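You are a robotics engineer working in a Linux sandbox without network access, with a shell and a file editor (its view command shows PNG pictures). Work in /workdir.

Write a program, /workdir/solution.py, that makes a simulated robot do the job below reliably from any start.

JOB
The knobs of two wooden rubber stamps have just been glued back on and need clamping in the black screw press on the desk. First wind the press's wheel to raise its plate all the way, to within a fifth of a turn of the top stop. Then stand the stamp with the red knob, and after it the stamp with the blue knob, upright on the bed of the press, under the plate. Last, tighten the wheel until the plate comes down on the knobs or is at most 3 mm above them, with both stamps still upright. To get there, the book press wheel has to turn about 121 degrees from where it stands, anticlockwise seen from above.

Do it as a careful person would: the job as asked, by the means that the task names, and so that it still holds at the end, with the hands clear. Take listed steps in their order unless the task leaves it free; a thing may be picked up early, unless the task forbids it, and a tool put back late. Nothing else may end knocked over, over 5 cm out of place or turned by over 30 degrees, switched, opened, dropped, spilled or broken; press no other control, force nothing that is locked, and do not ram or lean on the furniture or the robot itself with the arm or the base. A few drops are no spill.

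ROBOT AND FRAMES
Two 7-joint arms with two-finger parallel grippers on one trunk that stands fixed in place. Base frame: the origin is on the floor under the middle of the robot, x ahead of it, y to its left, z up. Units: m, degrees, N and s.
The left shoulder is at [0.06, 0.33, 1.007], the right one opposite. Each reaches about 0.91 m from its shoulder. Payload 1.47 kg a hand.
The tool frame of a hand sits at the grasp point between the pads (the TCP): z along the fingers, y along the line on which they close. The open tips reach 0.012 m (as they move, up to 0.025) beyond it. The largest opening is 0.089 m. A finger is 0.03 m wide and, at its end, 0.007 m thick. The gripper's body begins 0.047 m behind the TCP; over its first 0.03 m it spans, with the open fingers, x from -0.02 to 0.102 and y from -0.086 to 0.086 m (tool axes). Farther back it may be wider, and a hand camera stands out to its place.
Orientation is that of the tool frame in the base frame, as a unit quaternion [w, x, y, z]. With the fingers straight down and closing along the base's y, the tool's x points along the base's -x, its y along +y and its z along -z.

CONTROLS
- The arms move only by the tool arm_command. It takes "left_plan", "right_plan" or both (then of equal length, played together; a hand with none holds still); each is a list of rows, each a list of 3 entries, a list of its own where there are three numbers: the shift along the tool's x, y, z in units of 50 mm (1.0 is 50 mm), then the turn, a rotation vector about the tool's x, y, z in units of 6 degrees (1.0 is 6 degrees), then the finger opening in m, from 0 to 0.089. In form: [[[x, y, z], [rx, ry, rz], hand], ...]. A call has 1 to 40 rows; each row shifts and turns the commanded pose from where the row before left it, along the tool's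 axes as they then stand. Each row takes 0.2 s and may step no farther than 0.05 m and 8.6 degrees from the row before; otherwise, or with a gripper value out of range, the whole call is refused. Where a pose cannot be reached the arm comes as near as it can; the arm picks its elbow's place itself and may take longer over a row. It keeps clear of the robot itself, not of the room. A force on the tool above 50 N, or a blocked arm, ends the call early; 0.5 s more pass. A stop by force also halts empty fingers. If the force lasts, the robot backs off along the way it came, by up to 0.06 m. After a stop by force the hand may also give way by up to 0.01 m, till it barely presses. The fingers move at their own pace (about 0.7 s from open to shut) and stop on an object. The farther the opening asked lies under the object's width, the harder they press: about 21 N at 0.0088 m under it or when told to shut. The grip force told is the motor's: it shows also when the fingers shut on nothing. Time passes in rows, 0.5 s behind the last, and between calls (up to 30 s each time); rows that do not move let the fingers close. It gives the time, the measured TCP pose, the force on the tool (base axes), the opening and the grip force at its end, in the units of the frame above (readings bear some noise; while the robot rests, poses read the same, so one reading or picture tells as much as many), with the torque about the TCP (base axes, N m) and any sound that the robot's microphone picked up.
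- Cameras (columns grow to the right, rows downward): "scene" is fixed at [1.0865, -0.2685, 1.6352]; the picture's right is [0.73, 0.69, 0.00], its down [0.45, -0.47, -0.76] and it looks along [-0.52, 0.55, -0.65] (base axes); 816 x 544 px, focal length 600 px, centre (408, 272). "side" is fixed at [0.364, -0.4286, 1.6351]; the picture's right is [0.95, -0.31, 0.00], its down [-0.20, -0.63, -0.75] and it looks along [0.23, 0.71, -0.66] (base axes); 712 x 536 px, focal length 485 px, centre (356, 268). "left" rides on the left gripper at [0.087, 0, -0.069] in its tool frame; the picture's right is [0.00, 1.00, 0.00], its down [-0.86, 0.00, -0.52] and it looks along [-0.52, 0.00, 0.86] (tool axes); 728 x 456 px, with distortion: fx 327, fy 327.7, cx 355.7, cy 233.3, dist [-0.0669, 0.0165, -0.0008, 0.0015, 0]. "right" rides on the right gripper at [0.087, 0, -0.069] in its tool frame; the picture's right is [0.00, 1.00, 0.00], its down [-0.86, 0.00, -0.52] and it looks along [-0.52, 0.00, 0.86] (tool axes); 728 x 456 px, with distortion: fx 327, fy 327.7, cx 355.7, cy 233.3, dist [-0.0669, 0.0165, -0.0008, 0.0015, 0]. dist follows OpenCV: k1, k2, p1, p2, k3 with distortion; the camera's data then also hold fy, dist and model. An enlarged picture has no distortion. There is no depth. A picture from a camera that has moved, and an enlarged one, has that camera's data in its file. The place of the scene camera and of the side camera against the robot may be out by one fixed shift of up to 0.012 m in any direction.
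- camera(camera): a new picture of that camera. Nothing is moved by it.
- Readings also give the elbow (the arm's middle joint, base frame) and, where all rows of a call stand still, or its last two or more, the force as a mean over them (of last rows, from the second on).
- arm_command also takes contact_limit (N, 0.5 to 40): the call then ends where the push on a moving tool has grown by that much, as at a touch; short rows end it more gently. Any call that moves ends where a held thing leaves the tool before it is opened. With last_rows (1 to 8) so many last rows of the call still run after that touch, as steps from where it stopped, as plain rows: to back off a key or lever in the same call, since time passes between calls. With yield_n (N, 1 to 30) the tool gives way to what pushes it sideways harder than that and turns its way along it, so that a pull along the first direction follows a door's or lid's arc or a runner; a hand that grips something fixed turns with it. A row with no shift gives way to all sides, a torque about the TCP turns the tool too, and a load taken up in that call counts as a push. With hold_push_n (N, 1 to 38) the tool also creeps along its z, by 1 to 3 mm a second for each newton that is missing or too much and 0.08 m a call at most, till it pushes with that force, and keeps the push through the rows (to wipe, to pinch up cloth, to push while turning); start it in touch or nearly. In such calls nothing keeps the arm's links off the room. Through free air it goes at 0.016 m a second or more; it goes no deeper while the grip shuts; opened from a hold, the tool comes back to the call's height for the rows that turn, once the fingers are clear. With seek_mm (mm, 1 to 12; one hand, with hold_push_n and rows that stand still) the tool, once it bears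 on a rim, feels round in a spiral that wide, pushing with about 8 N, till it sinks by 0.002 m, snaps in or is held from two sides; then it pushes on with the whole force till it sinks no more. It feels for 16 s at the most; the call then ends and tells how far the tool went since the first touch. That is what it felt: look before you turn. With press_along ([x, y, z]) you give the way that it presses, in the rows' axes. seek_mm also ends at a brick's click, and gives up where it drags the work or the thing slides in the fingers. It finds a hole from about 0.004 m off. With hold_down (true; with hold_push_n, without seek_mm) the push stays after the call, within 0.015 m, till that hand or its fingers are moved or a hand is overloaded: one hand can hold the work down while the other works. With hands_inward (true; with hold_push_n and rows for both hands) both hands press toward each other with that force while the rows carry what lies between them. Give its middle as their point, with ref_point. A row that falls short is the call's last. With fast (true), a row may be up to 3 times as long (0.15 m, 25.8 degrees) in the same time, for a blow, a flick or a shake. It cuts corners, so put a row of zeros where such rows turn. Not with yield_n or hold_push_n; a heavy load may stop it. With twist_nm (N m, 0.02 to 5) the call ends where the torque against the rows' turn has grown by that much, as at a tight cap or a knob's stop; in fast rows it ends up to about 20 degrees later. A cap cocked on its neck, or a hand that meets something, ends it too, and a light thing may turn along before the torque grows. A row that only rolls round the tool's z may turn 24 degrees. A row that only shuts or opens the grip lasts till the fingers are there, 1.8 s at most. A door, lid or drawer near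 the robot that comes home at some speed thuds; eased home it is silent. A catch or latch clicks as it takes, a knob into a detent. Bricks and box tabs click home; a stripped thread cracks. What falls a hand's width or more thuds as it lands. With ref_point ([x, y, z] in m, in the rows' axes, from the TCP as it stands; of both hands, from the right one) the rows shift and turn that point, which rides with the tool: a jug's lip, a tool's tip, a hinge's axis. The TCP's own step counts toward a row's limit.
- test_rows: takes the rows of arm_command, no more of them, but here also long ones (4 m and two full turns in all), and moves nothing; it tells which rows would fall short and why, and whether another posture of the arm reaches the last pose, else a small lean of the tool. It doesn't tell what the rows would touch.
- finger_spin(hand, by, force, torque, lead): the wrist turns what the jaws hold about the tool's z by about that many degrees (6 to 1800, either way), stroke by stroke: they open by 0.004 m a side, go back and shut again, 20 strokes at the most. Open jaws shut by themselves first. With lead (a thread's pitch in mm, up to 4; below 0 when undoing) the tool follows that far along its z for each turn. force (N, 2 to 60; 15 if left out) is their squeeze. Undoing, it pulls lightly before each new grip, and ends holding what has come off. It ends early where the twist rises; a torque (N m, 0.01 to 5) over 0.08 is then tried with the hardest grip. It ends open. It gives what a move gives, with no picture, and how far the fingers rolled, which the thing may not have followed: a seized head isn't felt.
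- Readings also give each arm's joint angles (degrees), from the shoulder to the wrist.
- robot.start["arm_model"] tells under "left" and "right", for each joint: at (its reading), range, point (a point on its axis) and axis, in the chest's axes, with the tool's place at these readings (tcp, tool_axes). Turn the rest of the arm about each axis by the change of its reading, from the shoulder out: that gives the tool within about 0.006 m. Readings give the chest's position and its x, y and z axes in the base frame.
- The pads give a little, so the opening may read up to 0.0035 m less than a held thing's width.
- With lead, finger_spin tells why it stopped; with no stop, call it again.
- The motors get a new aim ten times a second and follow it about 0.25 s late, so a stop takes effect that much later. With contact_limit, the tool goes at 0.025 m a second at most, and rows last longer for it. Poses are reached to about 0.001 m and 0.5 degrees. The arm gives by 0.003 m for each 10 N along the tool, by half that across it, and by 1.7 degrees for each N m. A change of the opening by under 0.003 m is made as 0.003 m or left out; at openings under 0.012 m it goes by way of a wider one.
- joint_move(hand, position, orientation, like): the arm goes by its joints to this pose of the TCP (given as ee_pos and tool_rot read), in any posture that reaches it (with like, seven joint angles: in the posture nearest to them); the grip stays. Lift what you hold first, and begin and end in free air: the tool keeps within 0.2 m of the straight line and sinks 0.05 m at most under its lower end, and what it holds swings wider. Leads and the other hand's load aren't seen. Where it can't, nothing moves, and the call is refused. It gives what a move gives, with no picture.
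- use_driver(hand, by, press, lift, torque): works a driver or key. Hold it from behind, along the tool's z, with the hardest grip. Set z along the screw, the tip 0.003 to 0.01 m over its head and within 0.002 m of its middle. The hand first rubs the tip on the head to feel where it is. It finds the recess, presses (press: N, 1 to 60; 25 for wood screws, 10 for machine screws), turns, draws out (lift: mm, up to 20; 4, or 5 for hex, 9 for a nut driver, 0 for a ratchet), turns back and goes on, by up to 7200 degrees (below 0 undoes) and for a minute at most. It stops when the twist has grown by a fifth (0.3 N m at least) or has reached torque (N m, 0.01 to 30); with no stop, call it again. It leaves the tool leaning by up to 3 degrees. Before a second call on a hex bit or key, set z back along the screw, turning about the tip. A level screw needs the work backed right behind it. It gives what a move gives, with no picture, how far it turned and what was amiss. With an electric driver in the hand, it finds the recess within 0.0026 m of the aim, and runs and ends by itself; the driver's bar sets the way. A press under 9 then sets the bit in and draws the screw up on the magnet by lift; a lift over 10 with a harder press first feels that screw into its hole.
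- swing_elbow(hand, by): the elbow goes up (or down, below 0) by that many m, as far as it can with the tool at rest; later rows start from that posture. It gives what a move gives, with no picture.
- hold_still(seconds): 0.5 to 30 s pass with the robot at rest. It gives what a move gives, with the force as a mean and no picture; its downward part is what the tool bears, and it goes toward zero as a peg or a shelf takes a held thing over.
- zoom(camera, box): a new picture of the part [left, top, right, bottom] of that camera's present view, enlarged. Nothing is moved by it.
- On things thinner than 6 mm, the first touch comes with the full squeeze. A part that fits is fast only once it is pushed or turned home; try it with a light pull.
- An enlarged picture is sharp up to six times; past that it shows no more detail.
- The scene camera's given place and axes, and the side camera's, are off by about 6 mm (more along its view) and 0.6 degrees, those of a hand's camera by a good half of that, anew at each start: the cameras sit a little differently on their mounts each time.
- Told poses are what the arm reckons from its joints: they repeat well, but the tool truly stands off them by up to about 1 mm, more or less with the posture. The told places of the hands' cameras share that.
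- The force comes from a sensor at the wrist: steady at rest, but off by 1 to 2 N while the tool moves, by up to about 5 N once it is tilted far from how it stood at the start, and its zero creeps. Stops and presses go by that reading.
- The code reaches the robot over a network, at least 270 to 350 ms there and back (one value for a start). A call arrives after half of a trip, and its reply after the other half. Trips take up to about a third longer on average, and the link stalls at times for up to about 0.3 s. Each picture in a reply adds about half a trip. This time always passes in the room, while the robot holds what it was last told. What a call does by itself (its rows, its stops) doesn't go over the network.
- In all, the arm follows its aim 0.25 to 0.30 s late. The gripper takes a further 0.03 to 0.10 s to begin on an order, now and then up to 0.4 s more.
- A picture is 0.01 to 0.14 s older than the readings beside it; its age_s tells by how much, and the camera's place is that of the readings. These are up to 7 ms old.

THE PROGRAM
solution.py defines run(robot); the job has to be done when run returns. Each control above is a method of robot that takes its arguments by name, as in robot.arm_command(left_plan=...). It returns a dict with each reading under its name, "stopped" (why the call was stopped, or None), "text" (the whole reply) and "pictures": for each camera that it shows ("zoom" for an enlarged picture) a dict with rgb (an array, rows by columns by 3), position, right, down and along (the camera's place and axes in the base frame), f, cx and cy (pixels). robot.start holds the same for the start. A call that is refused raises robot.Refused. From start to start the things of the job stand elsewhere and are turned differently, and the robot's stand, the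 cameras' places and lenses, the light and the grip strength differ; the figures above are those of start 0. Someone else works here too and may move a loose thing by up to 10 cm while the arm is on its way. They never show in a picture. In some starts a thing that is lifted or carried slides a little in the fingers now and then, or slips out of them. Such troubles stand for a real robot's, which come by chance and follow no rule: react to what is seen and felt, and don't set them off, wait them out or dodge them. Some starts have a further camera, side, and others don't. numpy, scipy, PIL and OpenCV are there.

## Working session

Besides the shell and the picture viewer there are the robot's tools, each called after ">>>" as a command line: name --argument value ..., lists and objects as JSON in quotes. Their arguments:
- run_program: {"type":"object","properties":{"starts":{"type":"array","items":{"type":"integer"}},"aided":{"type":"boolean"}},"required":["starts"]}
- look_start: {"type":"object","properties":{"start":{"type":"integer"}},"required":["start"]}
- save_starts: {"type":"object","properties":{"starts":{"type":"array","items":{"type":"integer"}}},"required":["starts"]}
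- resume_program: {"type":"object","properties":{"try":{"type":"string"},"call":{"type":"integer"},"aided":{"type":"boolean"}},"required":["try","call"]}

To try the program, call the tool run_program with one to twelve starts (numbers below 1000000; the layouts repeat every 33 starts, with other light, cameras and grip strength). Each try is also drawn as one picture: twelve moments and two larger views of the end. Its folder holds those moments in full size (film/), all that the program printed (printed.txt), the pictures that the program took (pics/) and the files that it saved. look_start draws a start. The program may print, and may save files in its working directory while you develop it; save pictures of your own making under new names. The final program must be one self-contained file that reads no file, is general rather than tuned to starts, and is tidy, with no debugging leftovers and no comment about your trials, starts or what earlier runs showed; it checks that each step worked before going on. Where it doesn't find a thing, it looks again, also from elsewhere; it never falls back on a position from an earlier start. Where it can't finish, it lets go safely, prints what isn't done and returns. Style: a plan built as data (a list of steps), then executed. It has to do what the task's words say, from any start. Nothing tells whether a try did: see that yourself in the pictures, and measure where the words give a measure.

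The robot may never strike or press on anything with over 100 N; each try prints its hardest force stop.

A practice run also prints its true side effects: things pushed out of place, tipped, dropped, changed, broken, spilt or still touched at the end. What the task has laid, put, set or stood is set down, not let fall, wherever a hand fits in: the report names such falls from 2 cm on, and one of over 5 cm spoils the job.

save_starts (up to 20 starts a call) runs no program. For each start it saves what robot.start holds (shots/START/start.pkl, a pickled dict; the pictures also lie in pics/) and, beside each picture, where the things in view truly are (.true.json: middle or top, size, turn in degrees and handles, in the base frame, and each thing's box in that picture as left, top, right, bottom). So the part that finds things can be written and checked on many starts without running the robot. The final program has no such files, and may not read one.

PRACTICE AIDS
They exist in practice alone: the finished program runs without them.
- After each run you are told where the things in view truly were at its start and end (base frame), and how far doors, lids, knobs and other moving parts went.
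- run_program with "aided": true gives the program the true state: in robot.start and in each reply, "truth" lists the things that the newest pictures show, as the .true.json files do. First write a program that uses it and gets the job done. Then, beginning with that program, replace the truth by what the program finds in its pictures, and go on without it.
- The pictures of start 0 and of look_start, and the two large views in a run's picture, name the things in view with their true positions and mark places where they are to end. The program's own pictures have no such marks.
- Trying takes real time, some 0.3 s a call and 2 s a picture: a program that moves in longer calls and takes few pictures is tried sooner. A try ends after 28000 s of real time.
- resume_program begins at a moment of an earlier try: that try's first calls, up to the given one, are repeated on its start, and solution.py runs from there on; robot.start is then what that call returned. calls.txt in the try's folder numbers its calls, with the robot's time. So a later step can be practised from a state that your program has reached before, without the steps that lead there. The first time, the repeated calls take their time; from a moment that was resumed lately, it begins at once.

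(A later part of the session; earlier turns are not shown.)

>>> run_program --starts '[13,14,15,16,17,19,21,22,24,25,26,27]' --aided true

```text
start 13: the program ran to its end; ended at 359 s after 200 calls; force stops 0; side effects: none; picture: runs/022_start13/film.png
truly, at the start (base frame, m): book press wheel middle [0.786, 0.265, 1.046], turned to 140.5 degrees (shut 0.0, open 1425.0); sold stamp middle [0.604, 0.002, 0.8], turned -175.0 degrees; paid stamp middle [0.623, 0.089, 0.8], turned -74.0 degrees
truly, at the end (base frame, m): book press wheel middle [0.796, 0.257, 1.046], turned to 293.4 degrees (shut 0.0, open 1425.0); sold stamp middle [0.707, 0.193, 0.825], turned 161.0 degrees; book press bed top [0.79, 0.26, 0.786], turned -90.0 degrees; paid stamp middle [0.715, 0.288, 0.825], turned -78.0 degrees
truly, parts that move: book press wheel turns from 0 (shut) to 1425 (open) degrees: 140.5 at the start, 0.1 to 293.8 on the way, 293.4 at the end; book press platen slides from 0 (shut) to 99 (open) mm: 9.8 at the start, 0 to 20.4 on the way, 20.4 at the end; top low filing cabinet drawer slides from 0 (shut) to 465 (open) mm: 0 at the start, 0 to 0 on the way, 0 at the end; typewriter q key slides from 0 (shut) to 5 (open) mm: -0 at the start, -0 to -0 on the way, -0 at the end; typewriter a key slides from 0 (shut) to 5 (open) mm: -0 at the start, -0 to -0 on the way, -0 at the end; typewriter z key slides from 0 (shut) to 5 (open) mm: -0 at the start, -0 to -0 on the way, -0 at the end; typewriter w key slides from 0 (shut) to 5 (open) mm: -0 at the start, -0 to -0 on the way, -0 at the end; typewriter s key slides from 0 (shut) to 5 (open) mm: -0 at the start, -0 to -0 on the way, -0 at the end
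Done: both stamps stand under the plate, which is down on their knobs.

start 14: the program ran to its end; ended at 375 s after 199 calls; force stops 0; side effects: none; picture: runs/022_start14/film.png
truly, at the start (base frame, m): book press wheel middle [0.786, 0.315, 1.046], turned to 140.5 degrees (shut 0.0, open 1425.0); sold stamp middle [0.599, 0.036, 0.8], turned -125.0 degrees; paid stamp middle [0.534, 0.119, 0.8], turned -35.0 degrees
truly, at the end (base frame, m): book press wheel middle [0.796, 0.308, 1.046], turned to 293.4 degrees (shut 0.0, open 1425.0); sold stamp middle [0.71, 0.289, 0.825], turned -147.0 degrees; paid stamp middle [0.713, 0.377, 0.825], turned -9.0 degrees
truly, parts that move: book press wheel turns from 0 (shut) to 1425 (open) degrees: 140.5 at the start, 0 to 293.8 on the way, 293.4 at the end; book press platen slides from 0 (shut) to 99 (open) mm: 9.8 at the start, 0 to 20.4 on the way, 20.4 at the end; top low filing cabinet drawer slides from 0 (shut) to 465 (open) mm: 0 at the start, 0 to 0 on the way, 0 at the end; typewriter q key slides from 0 (shut) to 5 (open) mm: -0 at the start, -0 to -0 on the way, -0 at the end; typewriter a key slides from 0 (shut) to 5 (open) mm: -0 at the start, -0 to -0 on the way, -0 at the end; typewriter z key slides from 0 (shut) to 5 (open) mm: -0 at the start, -0 to -0 on the way, -0 at the end; typewriter w key slides from 0 (shut) to 5 (open) mm: -0 at the start, -0 to -0 on the way, -0 at the end; typewriter s key slides from 0 (shut) to 5 (open) mm: -0 at the start, -0 to -0 on the way, -0 at the end
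Done: both stamps stand under the plate, which is down on their knobs.

start 15: the program ran to its end; ended at 437 s after 249 calls; force stops 0; side effects: none; picture: runs/022_start15/film.png
truly, at the start (base frame, m): book press wheel middle [0.786, 0.115, 1.046], turned to 140.5 degrees (shut 0.0, open 1425.0); sold stamp middle [0.593, -0.278, 0.8], turned 77.0 degrees; paid stamp middle [0.637, -0.181, 0.8], turned 52.0 degrees
truly, at the end (base frame, m): book press wheel middle [0.796, 0.108, 1.046], turned to 293.4 degrees (shut 0.0, open 1425.0); sold stamp middle [0.72, 0.162, 0.825], turned -103.0 degrees; book press bed top [0.79, 0.11, 0.786], turned -90.0 degrees; paid stamp middle [0.722, 0.029, 0.825], turned 72.0 degrees
truly, parts that move: book press wheel turns from 0 (shut) to 1425 (open) degrees: 140.5 at the start, 0 to 293.7 on the way, 293.4 at the end; book press platen slides from 0 (shut) to 99 (open) mm: 9.8 at the start, 0 to 20.4 on the way, 20.4 at the end; top low filing cabinet drawer slides from 0 (shut) to 465 (open) mm: 0 at the start, 0 to 0 on the way, 0 at the end; typewriter q key slides from 0 (shut) to 5 (open) mm: -0 at the start, -0 to -0 on the way, -0 at the end; typewriter a key slides from 0 (shut) to 5 (open) mm: -0 at the start, -0 to -0 on the way, -0 at the end; typewriter w key slides from 0 (shut) to 5 (open) mm: -0 at the start, -0 to -0 on the way, -0 at the end; typewriter z key slides from 0 (shut) to 5 (open) mm: -0 at the start, -0 to -0 on the way, -0 at the end; typewriter s key slides from 0 (shut) to 5 (open) mm: -0 at the start, -0 to -0 on the way, -0 at the end
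Done: both stamps stand under the plate, which is down on their knobs.

start 16: the program ran to its end; ended at 371 s after 197 calls; force stops 0; side effects: none; picture: runs/022_start16/film.png
truly, at the start (base frame, m): book press wheel middle [0.786, 0.315, 1.046], turned to 140.5 degrees (shut 0.0, open 1425.0); sold stamp middle [0.625, -0.075, 0.8], turned 35.0 degrees; paid stamp middle [0.548, 0.122, 0.8], turned 20.0 degrees
truly, at the end (base frame, m): book press wheel middle [0.796, 0.307, 1.046], turned to 293.4 degrees (shut 0.0, open 1425.0); sold stamp middle [0.711, 0.365, 0.825], turned 77.0 degrees; book press bed top [0.79, 0.31, 0.786], turned -90.0 degrees; paid stamp middle [0.716, 0.257, 0.825], turned 1.0 degrees
truly, parts that move: book press wheel turns from 0 (shut) to 1425 (open) degrees: 140.5 at the start, 0 to 293.9 on the way, 293.4 at the end; book press platen slides from 0 (shut) to 99 (open) mm: 9.8 at the start, 0 to 20.4 on the way, 20.4 at the end; top low filing cabinet drawer slides from 0 (shut) to 465 (open) mm: 0 at the start, 0 to 0 on the way, 0 at the end; typewriter q key slides from 0 (shut) to 5 (open) mm: -0 at the start, -0 to -0 on the way, -0 at the end; typewriter a key slides from 0 (shut) to 5 (open) mm: -0 at the start, -0 to -0 on the way, -0 at the end; typewriter w key slides from 0 (shut) to 5 (open) mm: -0 at the start, -0 to -0 on the way, -0 at the end; typewriter z key slides from 0 (shut) to 5 (open) mm: -0 at the start, -0 to -0 on the way, -0 at the end; typewriter s key slides from 0 (shut) to 5 (open) mm: -0 at the start, -0 to -0 on the way, -0 at the end
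Done: both stamps stand under the plate, which is down on their knobs.

start 17: the program ran to its end; ended at 434 s after 244 calls; force stops 0; side effects: none; picture: runs/022_start17/film.png
truly, at the start (base frame, m): book press wheel middle [0.786, 0.315, 1.046], turned to 140.5 degrees (shut 0.0, open 1425.0); sold stamp middle [0.552, -0.039, 0.8], turned -91.0 degrees; paid stamp middle [0.636, 0.005, 0.8], turned 9.0 degrees
truly, at the end (base frame, m): book press wheel middle [0.796, 0.307, 1.046], turned to 293.4 degrees (shut 0.0, open 1425.0); sold stamp middle [0.717, 0.377, 0.825], turned -12.0 degrees; book press bed top [0.79, 0.31, 0.786], turned -90.0 degrees; paid stamp middle [0.712, 0.244, 0.825], turned -8.0 degrees
truly, parts that move: book press wheel turns from 0 (shut) to 1425 (open) degrees: 140.5 at the start, 0 to 293.8 on the way, 293.4 at the end; book press platen slides from 0 (shut) to 99 (open) mm: 9.8 at the start, 0 to 20.4 on the way, 20.4 at the end; top low filing cabinet drawer slides from 0 (shut) to 465 (open) mm: 0 at the start, 0 to 0 on the way, 0 at the end; typewriter q key slides from 0 (shut) to 5 (open) mm: -0 at the start, -0 to -0 on the way, -0 at the end; typewriter a key slides from 0 (shut) to 5 (open) mm: -0 at the start, -0 to -0 on the way, -0 at the end; typewriter z key slides from 0 (shut) to 5 (open) mm: -0 at the start, -0 to -0 on the way, -0 at the end; typewriter w key slides from 0 (shut) to 5 (open) mm: -0 at the start, -0 to -0 on the way, -0 at the end; typewriter s key slides from 0 (shut) to 5 (open) mm: -0 at the start, -0 to -0 on the way, -0 at the end
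Done: both stamps stand under the plate, which is down on their knobs.

start 19: the program ran to its end; ended at 385 s after 215 calls; force stops 0; side effects: none; picture: runs/022_start19/film.png
truly, at the start (base frame, m): book press wheel middle [0.786, 0.315, 1.046], turned to 140.5 degrees (shut 0.0, open 1425.0); sold stamp middle [0.533, -0.052, 0.8], turned -167.0 degrees; paid stamp middle [0.623, 0.145, 0.8], turned -143.0 degrees
truly, at the end (base frame, m): book press wheel middle [0.796, 0.307, 1.046], turned to 293.3 degrees (shut 0.0, open 1425.0); sold stamp middle [0.714, 0.31, 0.825], turned -87.0 degrees; book press bed top [0.79, 0.31, 0.786], turned -90.0 degrees; paid stamp middle [0.714, 0.4, 0.825], turned -117.0 degrees
truly, parts that move: book press wheel turns from 0 (shut) to 1425 (open) degrees: 140.5 at the start, -0 to 294 on the way, 293.3 at the end; book press platen slides from 0 (shut) to 99 (open) mm: 9.8 at the start, 0 to 20.4 on the way, 20.4 at the end; top low filing cabinet drawer slides from 0 (shut) to 465 (open) mm: 0 at the start, 0 to 0 on the way, 0 at the end; typewriter q key slides from 0 (shut) to 5 (open) mm: -0 at the start, -0 to -0 on the way, -0 at the end; typewriter a key slides from 0 (shut) to 5 (open) mm: -0 at the start, -0 to -0 on the way, -0 at the end; typewriter w key slides from 0 (shut) to 5 (open) mm: -0 at the start, -0 to -0 on the way, -0 at the end; typewriter z key slides from 0 (shut) to 5 (open) mm: -0 at the start, -0 to -0 on the way, -0 at the end; typewriter s key slides from 0 (shut) to 5 (open) mm: -0 at the start, -0 to -0 on the way, -0 at the end
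Done: both stamps stand under the plate, which is down on their knobs.

start 21: the program ran to its end; ended at 361 s after 196 calls; force stops 0; side effects: none; picture: runs/022_start21/film.png
truly, at the start (base frame, m): book press wheel middle [0.786, 0.215, 1.046], turned to 140.5 degrees (shut 0.0, open 1425.0); sold stamp middle [0.56, -0.256, 0.8], turned -122.0 degrees; paid stamp middle [0.608, -0.137, 0.8], turned 121.0 degrees
truly, at the end (base frame, m): book press wheel middle [0.796, 0.207, 1.046], turned to 293.4 degrees (shut 0.0, open 1425.0); sold stamp middle [0.704, 0.179, 0.825], turned -61.0 degrees; book press bed top [0.79, 0.21, 0.786], turned -90.0 degrees; paid stamp middle [0.712, 0.269, 0.825], turned 111.0 degrees
truly, parts that move: book press wheel turns from 0 (shut) to 1425 (open) degrees: 140.5 at the start, 0 to 293.8 on the way, 293.4 at the end; book press platen slides from 0 (shut) to 99 (open) mm: 9.8 at the start, 0 to 20.4 on the way, 20.4 at the end; top low filing cabinet drawer slides from 0 (shut) to 465 (open) mm: 0 at the start, 0 to 0 on the way, 0 at the end; typewriter q key slides from 0 (shut) to 5 (open) mm: -0 at the start, -0 to -0 on the way, -0 at the end; typewriter a key slides from 0 (shut) to 5 (open) mm: -0 at the start, -0 to -0 on the way, -0 at the end; typewriter z key slides from 0 (shut) to 5 (open) mm: -0 at the start, -0 to -0 on the way, -0 at the end; typewriter w key slides from 0 (shut) to 5 (open) mm: -0 at the start, -0 to -0 on the way, -0 at the end; typewriter s key slides from 0 (shut) to 5 (open) mm: -0 at the start, -0 to -0 on the way, -0 at the end
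Done: both stamps stand under the plate, which is down on their knobs.

start 22: the program ran to its end; ended at 381 s after 213 calls; force stops 0; side effects: none; picture: runs/022_start22/film.png
truly, at the start (base frame, m): book press wheel middle [0.786, 0.215, 1.046], turned to 140.5 degrees (shut 0.0, open 1425.0); sold stamp middle [0.568, -0.184, 0.8], turned 125.0 degrees; paid stamp middle [0.616, -0.043, 0.8], turned 140.0 degrees
truly, at the end (base frame, m): book press wheel middle [0.796, 0.207, 1.046], turned to 293.4 degrees (shut 0.0, open 1425.0); sold stamp middle [0.715, 0.281, 0.825], turned -179.0 degrees; book press bed top [0.79, 0.21, 0.786], turned -90.0 degrees; paid stamp middle [0.718, 0.177, 0.825], turned 131.0 degrees
truly, parts that move: book press wheel turns from 0 (shut) to 1425 (open) degrees: 140.5 at the start, 0.1 to 293.7 on the way, 293.4 at the end; book press platen slides from 0 (shut) to 99 (open) mm: 9.8 at the start, 0 to 20.4 on the way, 20.4 at the end; top low filing cabinet drawer slides from 0 (shut) to 465 (open) mm: 0 at the start, 0 to 0 on the way, 0 at the end; typewriter q key slides from 0 (shut) to 5 (open) mm: -0 at the start, -0 to -0 on the way, -0 at the end; typewriter a key slides from 0 (shut) to 5 (open) mm: -0 at the start, -0 to -0 on the way, -0 at the end; typewriter w key slides from 0 (shut) to 5 (open) mm: -0 at the start, -0 to -0 on the way, -0 at the end; typewriter z key slides from 0 (shut) to 5 (open) mm: -0 at the start, -0 to -0 on the way, -0 at the end; typewriter s key slides from 0 (shut) to 5 (open) mm: -0 at the start, -0 to -0 on the way, -0 at the end
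Done: both stamps stand under the plate, which is down on their knobs.

start 24: the program ran to its end; ended at 434 s after 246 calls; force stops 0; side effects: none; picture: runs/022_start24/film.png
truly, at the start (base frame, m): book press wheel middle [0.786, 0.365, 1.046], turned to 140.5 degrees (shut 0.0, open 1425.0); sold stamp middle [0.527, -0.125, 0.8], turned -109.0 degrees; paid stamp middle [0.606, -0.019, 0.8], turned 43.0 degrees
truly, at the end (base frame, m): book press wheel middle [0.796, 0.357, 1.046], turned to 293.2 degrees (shut 0.0, open 1425.0); sold stamp middle [0.72, 0.416, 0.825], turned -6.0 degrees; book press bed top [0.79, 0.36, 0.786], turned -90.0 degrees; paid stamp middle [0.709, 0.291, 0.825], turned 89.0 degrees
truly, parts that move: book press wheel turns from 0 (shut) to 1425 (open) degrees: 140.5 at the start, -0 to 293.2 on the way, 293.2 at the end; book press platen slides from 0 (shut) to 99 (open) mm: 9.8 at the start, 0 to 20.4 on the way, 20.4 at the end; top low filing cabinet drawer slides from 0 (shut) to 465 (open) mm: 0 at the start, 0 to 0 on the way, 0 at the end; typewriter q key slides from 0 (shut) to 5 (open) mm: -0 at the start, -0 to -0 on the way, -0 at the end; typewriter a key slides from 0 (shut) to 5 (open) mm: -0 at the start, -0 to -0 on the way, -0 at the end; typewriter z key slides from 0 (shut) to 5 (open) mm: -0 at the start, -0 to -0 on the way, -0 at the end; typewriter w key slides from 0 (shut) to 5 (open) mm: -0 at the start, -0 to -0 on the way, -0 at the end; typewriter s key slides from 0 (shut) to 5 (open) mm: -0 at the start, -0 to -0 on the way, -0 at the end
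Done: both stamps stand under the plate, which is down on their knobs.

start 25: the program ran to its end; ended at 448 s after 262 calls; force stops 0; side effects: none; picture: runs/022_start25/film.png
truly, at the start (base frame, m): book press wheel middle [0.786, 0.215, 1.046], turned to 140.5 degrees (shut 0.0, open 1425.0); sold stamp middle [0.633, -0.196, 0.8], turned 83.0 degrees; paid stamp middle [0.554, -0.084, 0.8], turned 161.0 degrees
truly, at the end (base frame, m): book press wheel middle [0.796, 0.207, 1.046], turned to 293.4 degrees (shut 0.0, open 1425.0); sold stamp middle [0.718, 0.248, 0.825], turned 74.0 degrees; book press bed top [0.79, 0.21, 0.786], turned -90.0 degrees; paid stamp middle [0.72, 0.148, 0.825], turned 147.0 degrees
truly, parts that move: book press wheel turns from 0 (shut) to 1425 (open) degrees: 140.5 at the start, 0 to 293.9 on the way, 293.4 at the end; book press platen slides from 0 (shut) to 99 (open) mm: 9.8 at the start, 0 to 20.4 on the way, 20.4 at the end; top low filing cabinet drawer slides from 0 (shut) to 465 (open) mm: 0 at the start, 0 to 0 on the way, 0 at the end; typewriter q key slides from 0 (shut) to 5 (open) mm: -0 at the start, -0 to -0 on the way, -0 at the end; typewriter a key slides from 0 (shut) to 5 (open) mm: -0 at the start, -0 to -0 on the way, -0 at the end; typewriter z key slides from 0 (shut) to 5 (open) mm: -0 at the start, -0 to -0 on the way, -0 at the end; typewriter w key slides from 0 (shut) to 5 (open) mm: -0 at the start, -0 to -0 on the way, -0 at the end; typewriter s key slides from 0 (shut) to 5 (open) mm: -0 at the start, -0 to -0 on the way, -0 at the end
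Done: both stamps stand under the plate, which is down on their knobs.

start 26: the program ran to its end; ended at 559 s after 311 calls; force stops 0; side effects: none; picture: runs/022_start26/film.png
truly, at the start (base frame, m): book press wheel middle [0.786, 0.315, 1.046], turned to 140.5 degrees (shut 0.0, open 1425.0); sold stamp middle [0.533, -0.107, 0.8], turned -59.0 degrees; paid stamp middle [0.626, -0.086, 0.8], turned 81.0 degrees
truly, at the end (base frame, m): book press wheel middle [0.796, 0.307, 1.046], turned to 293.4 degrees (shut 0.0, open 1425.0); sold stamp middle [0.714, 0.388, 0.825], turned -11.0 degrees; book press bed top [0.79, 0.31, 0.786], turned -90.0 degrees; paid stamp middle [0.715, 0.289, 0.825], turned 2.0 degrees
truly, parts that move: book press wheel turns from 0 (shut) to 1425 (open) degrees: 140.5 at the start, -0 to 293.6 on the way, 293.4 at the end; book press platen slides from 0 (shut) to 99 (open) mm: 9.8 at the start, 0 to 20.4 on the way, 20.4 at the end; top low filing cabinet drawer slides from 0 (shut) to 465 (open) mm: 0 at the start, 0 to 0 on the way, 0 at the end; typewriter q key slides from 0 (shut) to 5 (open) mm: -0 at the start, -0 to -0 on the way, -0 at the end; typewriter a key slides from 0 (shut) to 5 (open) mm: -0 at the start, -0 to -0 on the way, -0 at the end; typewriter z key slides from 0 (shut) to 5 (open) mm: -0 at the start, -0 to -0 on the way, -0 at the end; typewriter w key slides from 0 (shut) to 5 (open) mm: -0 at the start, -0 to -0 on the way, -0 at the end; typewriter s key slides from 0 (shut) to 5 (open) mm: -0 at the start, -0 to -0 on the way, -0 at the end
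Done: both stamps stand under the plate, which is down on their knobs.

start 27: the program ran to its end; ended at 413 s after 237 calls; force stops 0; side effects: none; picture: runs/022_start27/film.png
truly, at the start (base frame, m): book press wheel middle [0.786, 0.365, 1.046], turned to 140.5 degrees (shut 0.0, open 1425.0); sold stamp middle [0.635, 0.075, 0.8], turned -115.0 degrees; paid stamp middle [0.55, 0.265, 0.8], turned 12.0 degrees
truly, at the end (base frame, m): book press wheel middle [0.796, 0.358, 1.046], turned to 293.5 degrees (shut 0.0, open 1425.0); sold stamp middle [0.716, 0.425, 0.825], turned -77.0 degrees; book press bed top [0.79, 0.36, 0.786], turned -90.0 degrees; paid stamp middle [0.716, 0.314, 0.825], turned 33.0 degrees
truly, parts that move: book press wheel turns from 0 (shut) to 1425 (open) degrees: 140.5 at the start, -0 to 293.5 on the way, 293.5 at the end; book press platen slides from 0 (shut) to 99 (open) mm: 9.8 at the start, 0 to 20.4 on the way, 20.4 at the end; top low filing cabinet drawer slides from 0 (shut) to 465 (open) mm: 0 at the start, 0 to 0 on the way, 0 at the end; typewriter q key slides from 0 (shut) to 5 (open) mm: -0 at the start, -0 to -0 on the way, -0 at the end; typewriter a key slides from 0 (shut) to 5 (open) mm: -0 at the start, -0 to -0 on the way, -0 at the end; typewriter w key slides from 0 (shut) to 5 (open) mm: -0 at the start, -0 to -0 on the way, -0 at the end; typewriter z key slides from 0 (shut) to 5 (open) mm: -0 at the start, -0 to -0 on the way, -0 at the end; typewriter s key slides from 0 (shut) to 5 (open) mm: -0 at the start, -0 to -0 on the way, -0 at the end
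Done: both stamps stand under the plate, which is down on their knobs.
```

```bash
cd /workdir && for d in runs/022_*; do echo == $d; grep -c MISS $d/log.txt; grep -c REFUSED $d/log.txt; grep -E "HELD|WAY ways_(into|over)|left the|leaves|SOUND|Could" $d/log.txt | cut -c1-150; done
```

```text
== runs/022_start13
1
0
  WAY ways_into_press [0.01] 1.4s None
  WAY ways_into_press [0.036] 0.4s ({'grasp': [0.944, 0.0, -0.331], 'azimuth': 25.973, 'end': [0.0, 0.0, 1.0], 'spot': [-0.08, -0.065, 0.026], 'height
  HELD 0.0913 (0, array([-13.5,   1.6,   8.9]))
  HELD 0.0918 (0, array([-13.8,   2.3,   9.8]))
  WAY ways_into_press [0.01] 0.5s ({'grasp': [0.974, 0.0, -0.226], 'azimuth': 9.908, 'end': [0.0, 0.0, 1.0], 'spot': [-0.071, 0.03, 0.026], 'height': 
  HELD 0.0942 (0, array([-12.6,   1.1,   7.2]))
  HELD 0.0947 (0, array([-12.6,   1.1,   8.1]))
== runs/022_start14
1
0
  WAY ways_into_press [0.01] 1.5s None
  WAY ways_into_press [0.036] 0.5s ({'grasp': [0.942, 0.0, -0.337], 'azimuth': 23.991, 'end': [0.0, 0.0, 1.0], 'spot': [-0.08, -0.023, 0.026], 'height
  HELD 0.0947 (3, array([-10. ,  -1.1,  16.1]))
  HELD 0.0957 (3, array([-10.9,  -1.3,  15.8]))
  WAY ways_into_press [0.01] 0.4s ({'grasp': [0.943, 0.0, -0.331], 'azimuth': -26.699, 'end': [0.0, 0.0, 1.0], 'spot': [-0.079, 0.064, 0.026], 'height
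  HELD 0.0938 (3, array([-9.8, -2.1, 16.4]))
  HELD 0.0947 (3, array([-9.9, -2.3, 16.3]))
== runs/022_start15
4
0
  WAY ways_into_press [0.01] 1.4s ({'grasp': [0.965, 0.0, -0.264], 'azimuth': -2.672, 'end': [0.0, 0.0, 1.0], 'spot': [-0.077, 0.067, 0.026], 'height'
  HELD 0.0908 (4, array([-9.3, -1. , 17.6]))
  HELD 0.0171 (33, array([-28.6,   4.2, -13.2]))
  WAY ways_over_desk right 0.7s ({'grasp': [0.827, 0.0, -0.562], 'azimuth': 66.682, 'end': [0.0, 0.0, 1.0], 'spot': [-0.191, 0.008, 0.0], 'slant': [0.
  HELD 0.0977 (92, array([16.8, -0.6, 32.7]))
  HELD 0.0991 (5, array([18.9, -0.8, 32.9]))
  WAY ways_into_press [0.01] 0.6s ({'grasp': [0.971, 0.0, -0.24], 'azimuth': 12.783, 'end': [0.0, 0.0, 1.0], 'spot': [-0.072, 0.052, 0.026], 'height':
  HELD 0.0952 (4, array([-9.8, -1.5, 16.1]))
  HELD 0.0952 (4, array([-10.3,  -2.1,  16.1]))
  WAY ways_into_press [0.01] 0.5s ({'grasp': [0.971, 0.0, -0.237], 'azimuth': -21.132, 'end': [0.0, 0.0, 1.0], 'spot': [-0.07, -0.079, 0.026], 'height
  HELD 0.0952 (2, array([-10.9,  -0.6,  17.5]))
  HELD 0.0967 (2, array([-10.8,  -0.8,  17.8]))
== runs/022_start16
3
0
  WAY ways_into_press [0.01] 2.1s None
  WAY ways_into_press [0.036] 0.6s ({'grasp': [0.952, 0.0, -0.306], 'azimuth': -39.29, 'end': [0.0, 0.0, 1.0], 'spot': [-0.079, 0.056, 0.026], 'height
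  HELD 0.0923 (1, array([-11.7,   0.2,  17.4]))
  HELD 0.0928 (1, array([-11.5,  -0.4,  18. ]))
  WAY ways_into_press [0.01] 0.5s ({'grasp': [0.969, 0.0, -0.247], 'azimuth': 23.866, 'end': [0.0, 0.0, 1.0], 'spot': [-0.077, -0.053, 0.026], 'height
  HELD 0.0933 (2, array([-11.4,  -0.3,  16.8]))
  HELD 0.0942 (3, array([-11.2,  -0.5,  16.9]))
== runs/022_start17
2
0
  WAY ways_into_press [0.01] 0.7s ({'grasp': [0.973, 0.0, -0.23], 'azimuth': -84.863, 'end': [0.0, 0.0, 1.0], 'spot': [-0.073, 0.065, 0.026], 'height'
  HELD 0.0957 (2, array([-12.5,  -1.2,   9. ]))
  HELD 0.0962 (2, array([-12.1,  -1.3,   9.1]))
  WAY ways_into_press [0.01] 0.5s ({'grasp': [0.974, 0.0, -0.228], 'azimuth': 19.848, 'end': [0.0, 0.0, 1.0], 'spot': [-0.076, -0.032, 0.026], 'height
  HELD 0.0942 (2, array([-11.9,  -1. ,   7.8]))
  HELD 0.0884 (4, array([-21.8,   2.1,  12.2]))
  WAY ways_into_press [0.01] 0.4s ({'grasp': [0.962, 0.0, -0.272], 'azimuth': 9.822, 'end': [0.0, 0.0, 1.0], 'spot': [-0.076, -0.067, 0.026], 'height'
  HELD 0.0942 (2, array([-13. ,  -0.9,   9.6]))
  HELD 0.0943 (1, array([-12.4,   0.1,   8.7]))
== runs/022_start19
0
0
  WAY ways_into_press [0.01] 1.9s ({'grasp': [0.968, 0.0, -0.251], 'azimuth': -80.546, 'end': [0.0, 0.0, 1.0], 'spot': [-0.074, -0.002, 0.026], 'heigh
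  HELD 0.0933 (0, array([-11.8,   0.3,  12.4]))
  HELD 0.0933 (0, array([-11.2,  -0.4,  12.8]))
  WAY ways_into_press [0.01] 0.4s ({'grasp': [0.966, 0.0, -0.258], 'azimuth': -26.388, 'end': [0.0, 0.0, 1.0], 'spot': [-0.075, 0.089, 0.026], 'height
  HELD 0.0933 (1, array([-11.5,   0. ,  12.8]))
  HELD 0.0933 (1, array([-11.5,  -0.2,  13.5]))
== runs/022_start21
0
0
  WAY ways_into_press [0.01] 1.6s None
  WAY ways_into_press [0.036] 0.5s ({'grasp': [0.941, 0.0, -0.338], 'azimuth': -54.374, 'end': [0.0, 0.0, 1.0], 'spot': [-0.084, -0.033, 0.026], 'heig
  HELD 0.0928 (0, array([-9.2,  1.1, 17.9]))
  HELD 0.0928 (0, array([-9.3,  1. , 16.9]))
  WAY ways_into_press [0.01] 0.5s ({'grasp': [0.971, 0.0, -0.238], 'azimuth': 19.581, 'end': [0.0, 0.0, 1.0], 'spot': [-0.078, 0.056, 0.026], 'height'
  HELD 0.0942 (0, array([-9.8,  1.4, 16.7]))
  HELD 0.0952 (0, array([-10.5,   0.9,  16.7]))
== runs/022_start22
3
0
  WAY ways_into_press [0.01] 1.7s None
  WAY ways_into_press [0.036] 0.6s ({'grasp': [0.972, 0.0, -0.235], 'azimuth': -62.159, 'end': [0.0, 0.0, 1.0], 'spot': [-0.074, 0.069, 0.026], 'heigh
  HELD 0.0918 (1, array([-11.5,  -0.3,  15.4]))
  HELD 0.0933 (1, array([-10.8,   0. ,  15.1]))
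  WAY ways_into_press [0.01] 0.4s ({'grasp': [0.972, 0.0, -0.234], 'azimuth': 11.448, 'end': [0.0, 0.0, 1.0], 'spot': [-0.071, -0.035, 0.026], 'height
  HELD 0.0937 (1, array([-11. ,  -0.4,  15.7]))
  HELD 0.0947 (1, array([-10. ,   0.4,  16.3]))
== runs/022_start24
1
0
  WAY ways_into_press [0.01] 0.6s ({'grasp': [0.962, 0.0, -0.273], 'azimuth': 1.409, 'end': [0.0, 0.0, 1.0], 'spot': [-0.083, -0.036, 0.026], 'height'
  WAY ways_into_press [0.01] 0.6s ({'grasp': [0.956, 0.0, -0.294], 'azimuth': -80.841, 'end': [0.0, 0.0, 1.0], 'spot': [-0.084, 0.07, 0.026], 'height'
  HELD 0.0908 (0, array([-12.2,  -0.2,  12.9]))
  HELD 0.0854 (4, array([-20.5,   0.7,  16.4]))
  WAY ways_into_press [0.01] 0.7s ({'grasp': [0.972, 0.0, -0.233], 'azimuth': -14.5, 'end': [0.0, 0.0, 1.0], 'spot': [-0.069, 0.056, 0.026], 'height':
  HELD 0.0928 (0, array([-12.2,   0.4,  11.9]))
  HELD 0.0928 (0, array([-12.2,   0.3,  12.4]))
  WAY ways_into_press [0.01] 0.5s ({'grasp': [0.969, 0.0, -0.246], 'azimuth': -54.713, 'end': [0.0, 0.0, 1.0], 'spot': [-0.08, -0.074, 0.026], 'height
  HELD 0.0913 (0, array([-12.4,  -0. ,  12.1]))
  HELD 0.0874 (4, array([-14.7,  -1.1,  10.9]))
== runs/022_start25
6
0
  WAY ways_into_press [0.01] 1.5s None
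  WAY ways_into_press [0.036] 0.6s ({'grasp': [0.974, 0.0, -0.226], 'azimuth': 15.978, 'end': [0.0, 0.0, 1.0], 'spot': [-0.072, 0.036, 0.026], 'height
  HELD 0.0937 (0, array([-11.1,  -0.7,  15.8]))
  HELD 0.0942 (1, array([-10.9,   0.1,  16. ]))
  WAY ways_into_press [0.01] 0.5s ({'grasp': [0.972, 0.0, -0.235], 'azimuth': -15.373, 'end': [0.0, 0.0, 1.0], 'spot': [-0.072, -0.065, 0.026], 'heigh
  HELD 0.0942 (0, array([-10.5,   0.1,  16.3]))
  HELD 0.0845 (9, array([-19.3,   3.7,  17.5]))
  WAY ways_into_press [0.01] 0.4s ({'grasp': [0.974, 0.0, -0.226], 'azimuth': 1.333, 'end': [0.0, 0.0, 1.0], 'spot': [-0.067, -0.073, 0.026], 'height'
  HELD 0.0942 (0, array([-10.6,  -0.3,  16. ]))
  HELD 0.0620 (0, array([-47.1,   0.2,  22.1]))
  WAY ways_into_press [0.01] 0.5s ({'grasp': [0.972, 0.0, -0.234], 'azimuth': 20.507, 'end': [0.0, 0.0, 1.0], 'spot': [-0.071, -0.067, 0.026], 'height
  HELD 0.0933 (1, array([-10.8,  -0.2,  15. ]))
  HELD 0.0937 (1, array([-10.6,   0.4,  14.2]))
== runs/022_start26
5
0
  WAY ways_into_press [0.01] 0.7s ({'grasp': [0.951, 0.0, -0.309], 'azimuth': -48.007, 'end': [0.0, 0.0, 1.0], 'spot': [-0.078, 0.068, 0.026], 'height
  HELD 0.0869 (0, array([-12.5,   0.3,  11.4]))
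  HELD 0.0937 (4, array([-13.5,   2.4,  11. ]))
  WAY ways_into_press [0.01] 0.8s ({'grasp': [0.972, 0.0, -0.236], 'azimuth': 3.212, 'end': [0.0, 0.0, 1.0], 'spot': [-0.071, 0.079, 0.026], 'height':
  HELD 0.0947 (1, array([-13.5,   0.3,   8.1]))
  HELD 0.0952 (1, array([-13.1,   0.5,   8.7]))
  WAY ways_into_press [0.01] 0.6s ({'grasp': [0.973, 0.0, -0.231], 'azimuth': -59.112, 'end': [0.0, 0.0, 1.0], 'spot': [-0.071, -0.045, 0.026], 'heigh
  HELD 0.0972 (1, array([-12.3,   0.8,   9.3]))
#131 243 arm_c l [0.5956 0.1132 0.8246] F [0.3 0.  1.3] w 0.0 [-40  88  65 136 -10 -68 -75]  stopped in row 11 (left hand): the held thing left the to
  WAY ways_into_press [0.01] 0.5s ({'grasp': [0.972, 0.0, -0.235], 'azimuth': -6.404, 'end': [0.0, 0.0, 1.0], 'spot': [-0.074, -0.051, 0.026], 'height
  HELD 0.0957 (0, array([-13. ,   0.2,   9.1]))
  HELD 0.0278 (31, array([-21.4,   1.4, -13.5]))
  WAY ways_into_press [0.01] 0.4s ({'grasp': [0.973, 0.0, -0.231], 'azimuth': 25.042, 'end': [0.0, 0.0, 1.0], 'spot': [-0.074, -0.047, 0.026], 'height
  HELD 0.0947 (0, array([-13.4,  -0.2,   9.2]))
  HELD 0.0693 (6, array([-23.9,   1.6,   0.4]))
  WAY ways_into_press [0.01] 0.4s ({'grasp': [0.974, 0.0, -0.225], 'azimuth': 75.421, 'end': [0.0, 0.0, 1.0], 'spot': [-0.072, -0.019, 0.026], 'height
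  HELD 0.0957 (1, array([-13. ,   0.2,   9.2]))
  HELD 0.0967 (1, array([-13.2,   0.3,   9. ]))
== runs/022_start27
0
0
  WAY ways_into_press [0.01] 1.8s None
  WAY ways_into_press [0.036] 0.6s ({'grasp': [0.968, 0.0, -0.252], 'azimuth': -23.247, 'end': [0.0, 0.0, 1.0], 'spot': [-0.077, 0.051, 0.026], 'heigh
  HELD 0.0884 (1, array([-11.2,   1.6,  14.7]))
  HELD 0.0952 (1, array([-11.7,   1.2,  14.9]))
  WAY ways_into_press [0.01] 0.7s ({'grasp': [0.965, 0.0, -0.262], 'azimuth': -10.749, 'end': [0.0, 0.0, 1.0], 'spot': [-0.076, 0.064, 0.026], 'height
  HELD 0.0928 (0, array([-11.3,   1.1,  13.6]))
  HELD 0.0928 (0, array([-11. ,   0.6,  14. ]))
  WAY ways_into_press [0.01] 0.6s ({'grasp': [0.971, 0.0, -0.239], 'azimuth': -25.348, 'end': [0.0, 0.0, 1.0], 'spot': [-0.074, -0.045, 0.026], 'heigh
  HELD 0.0923 (1, array([-12.3,   1.3,  14.2]))
  HELD 0.0933 (1, array([-12.7,   1.1,  14. ]))
```

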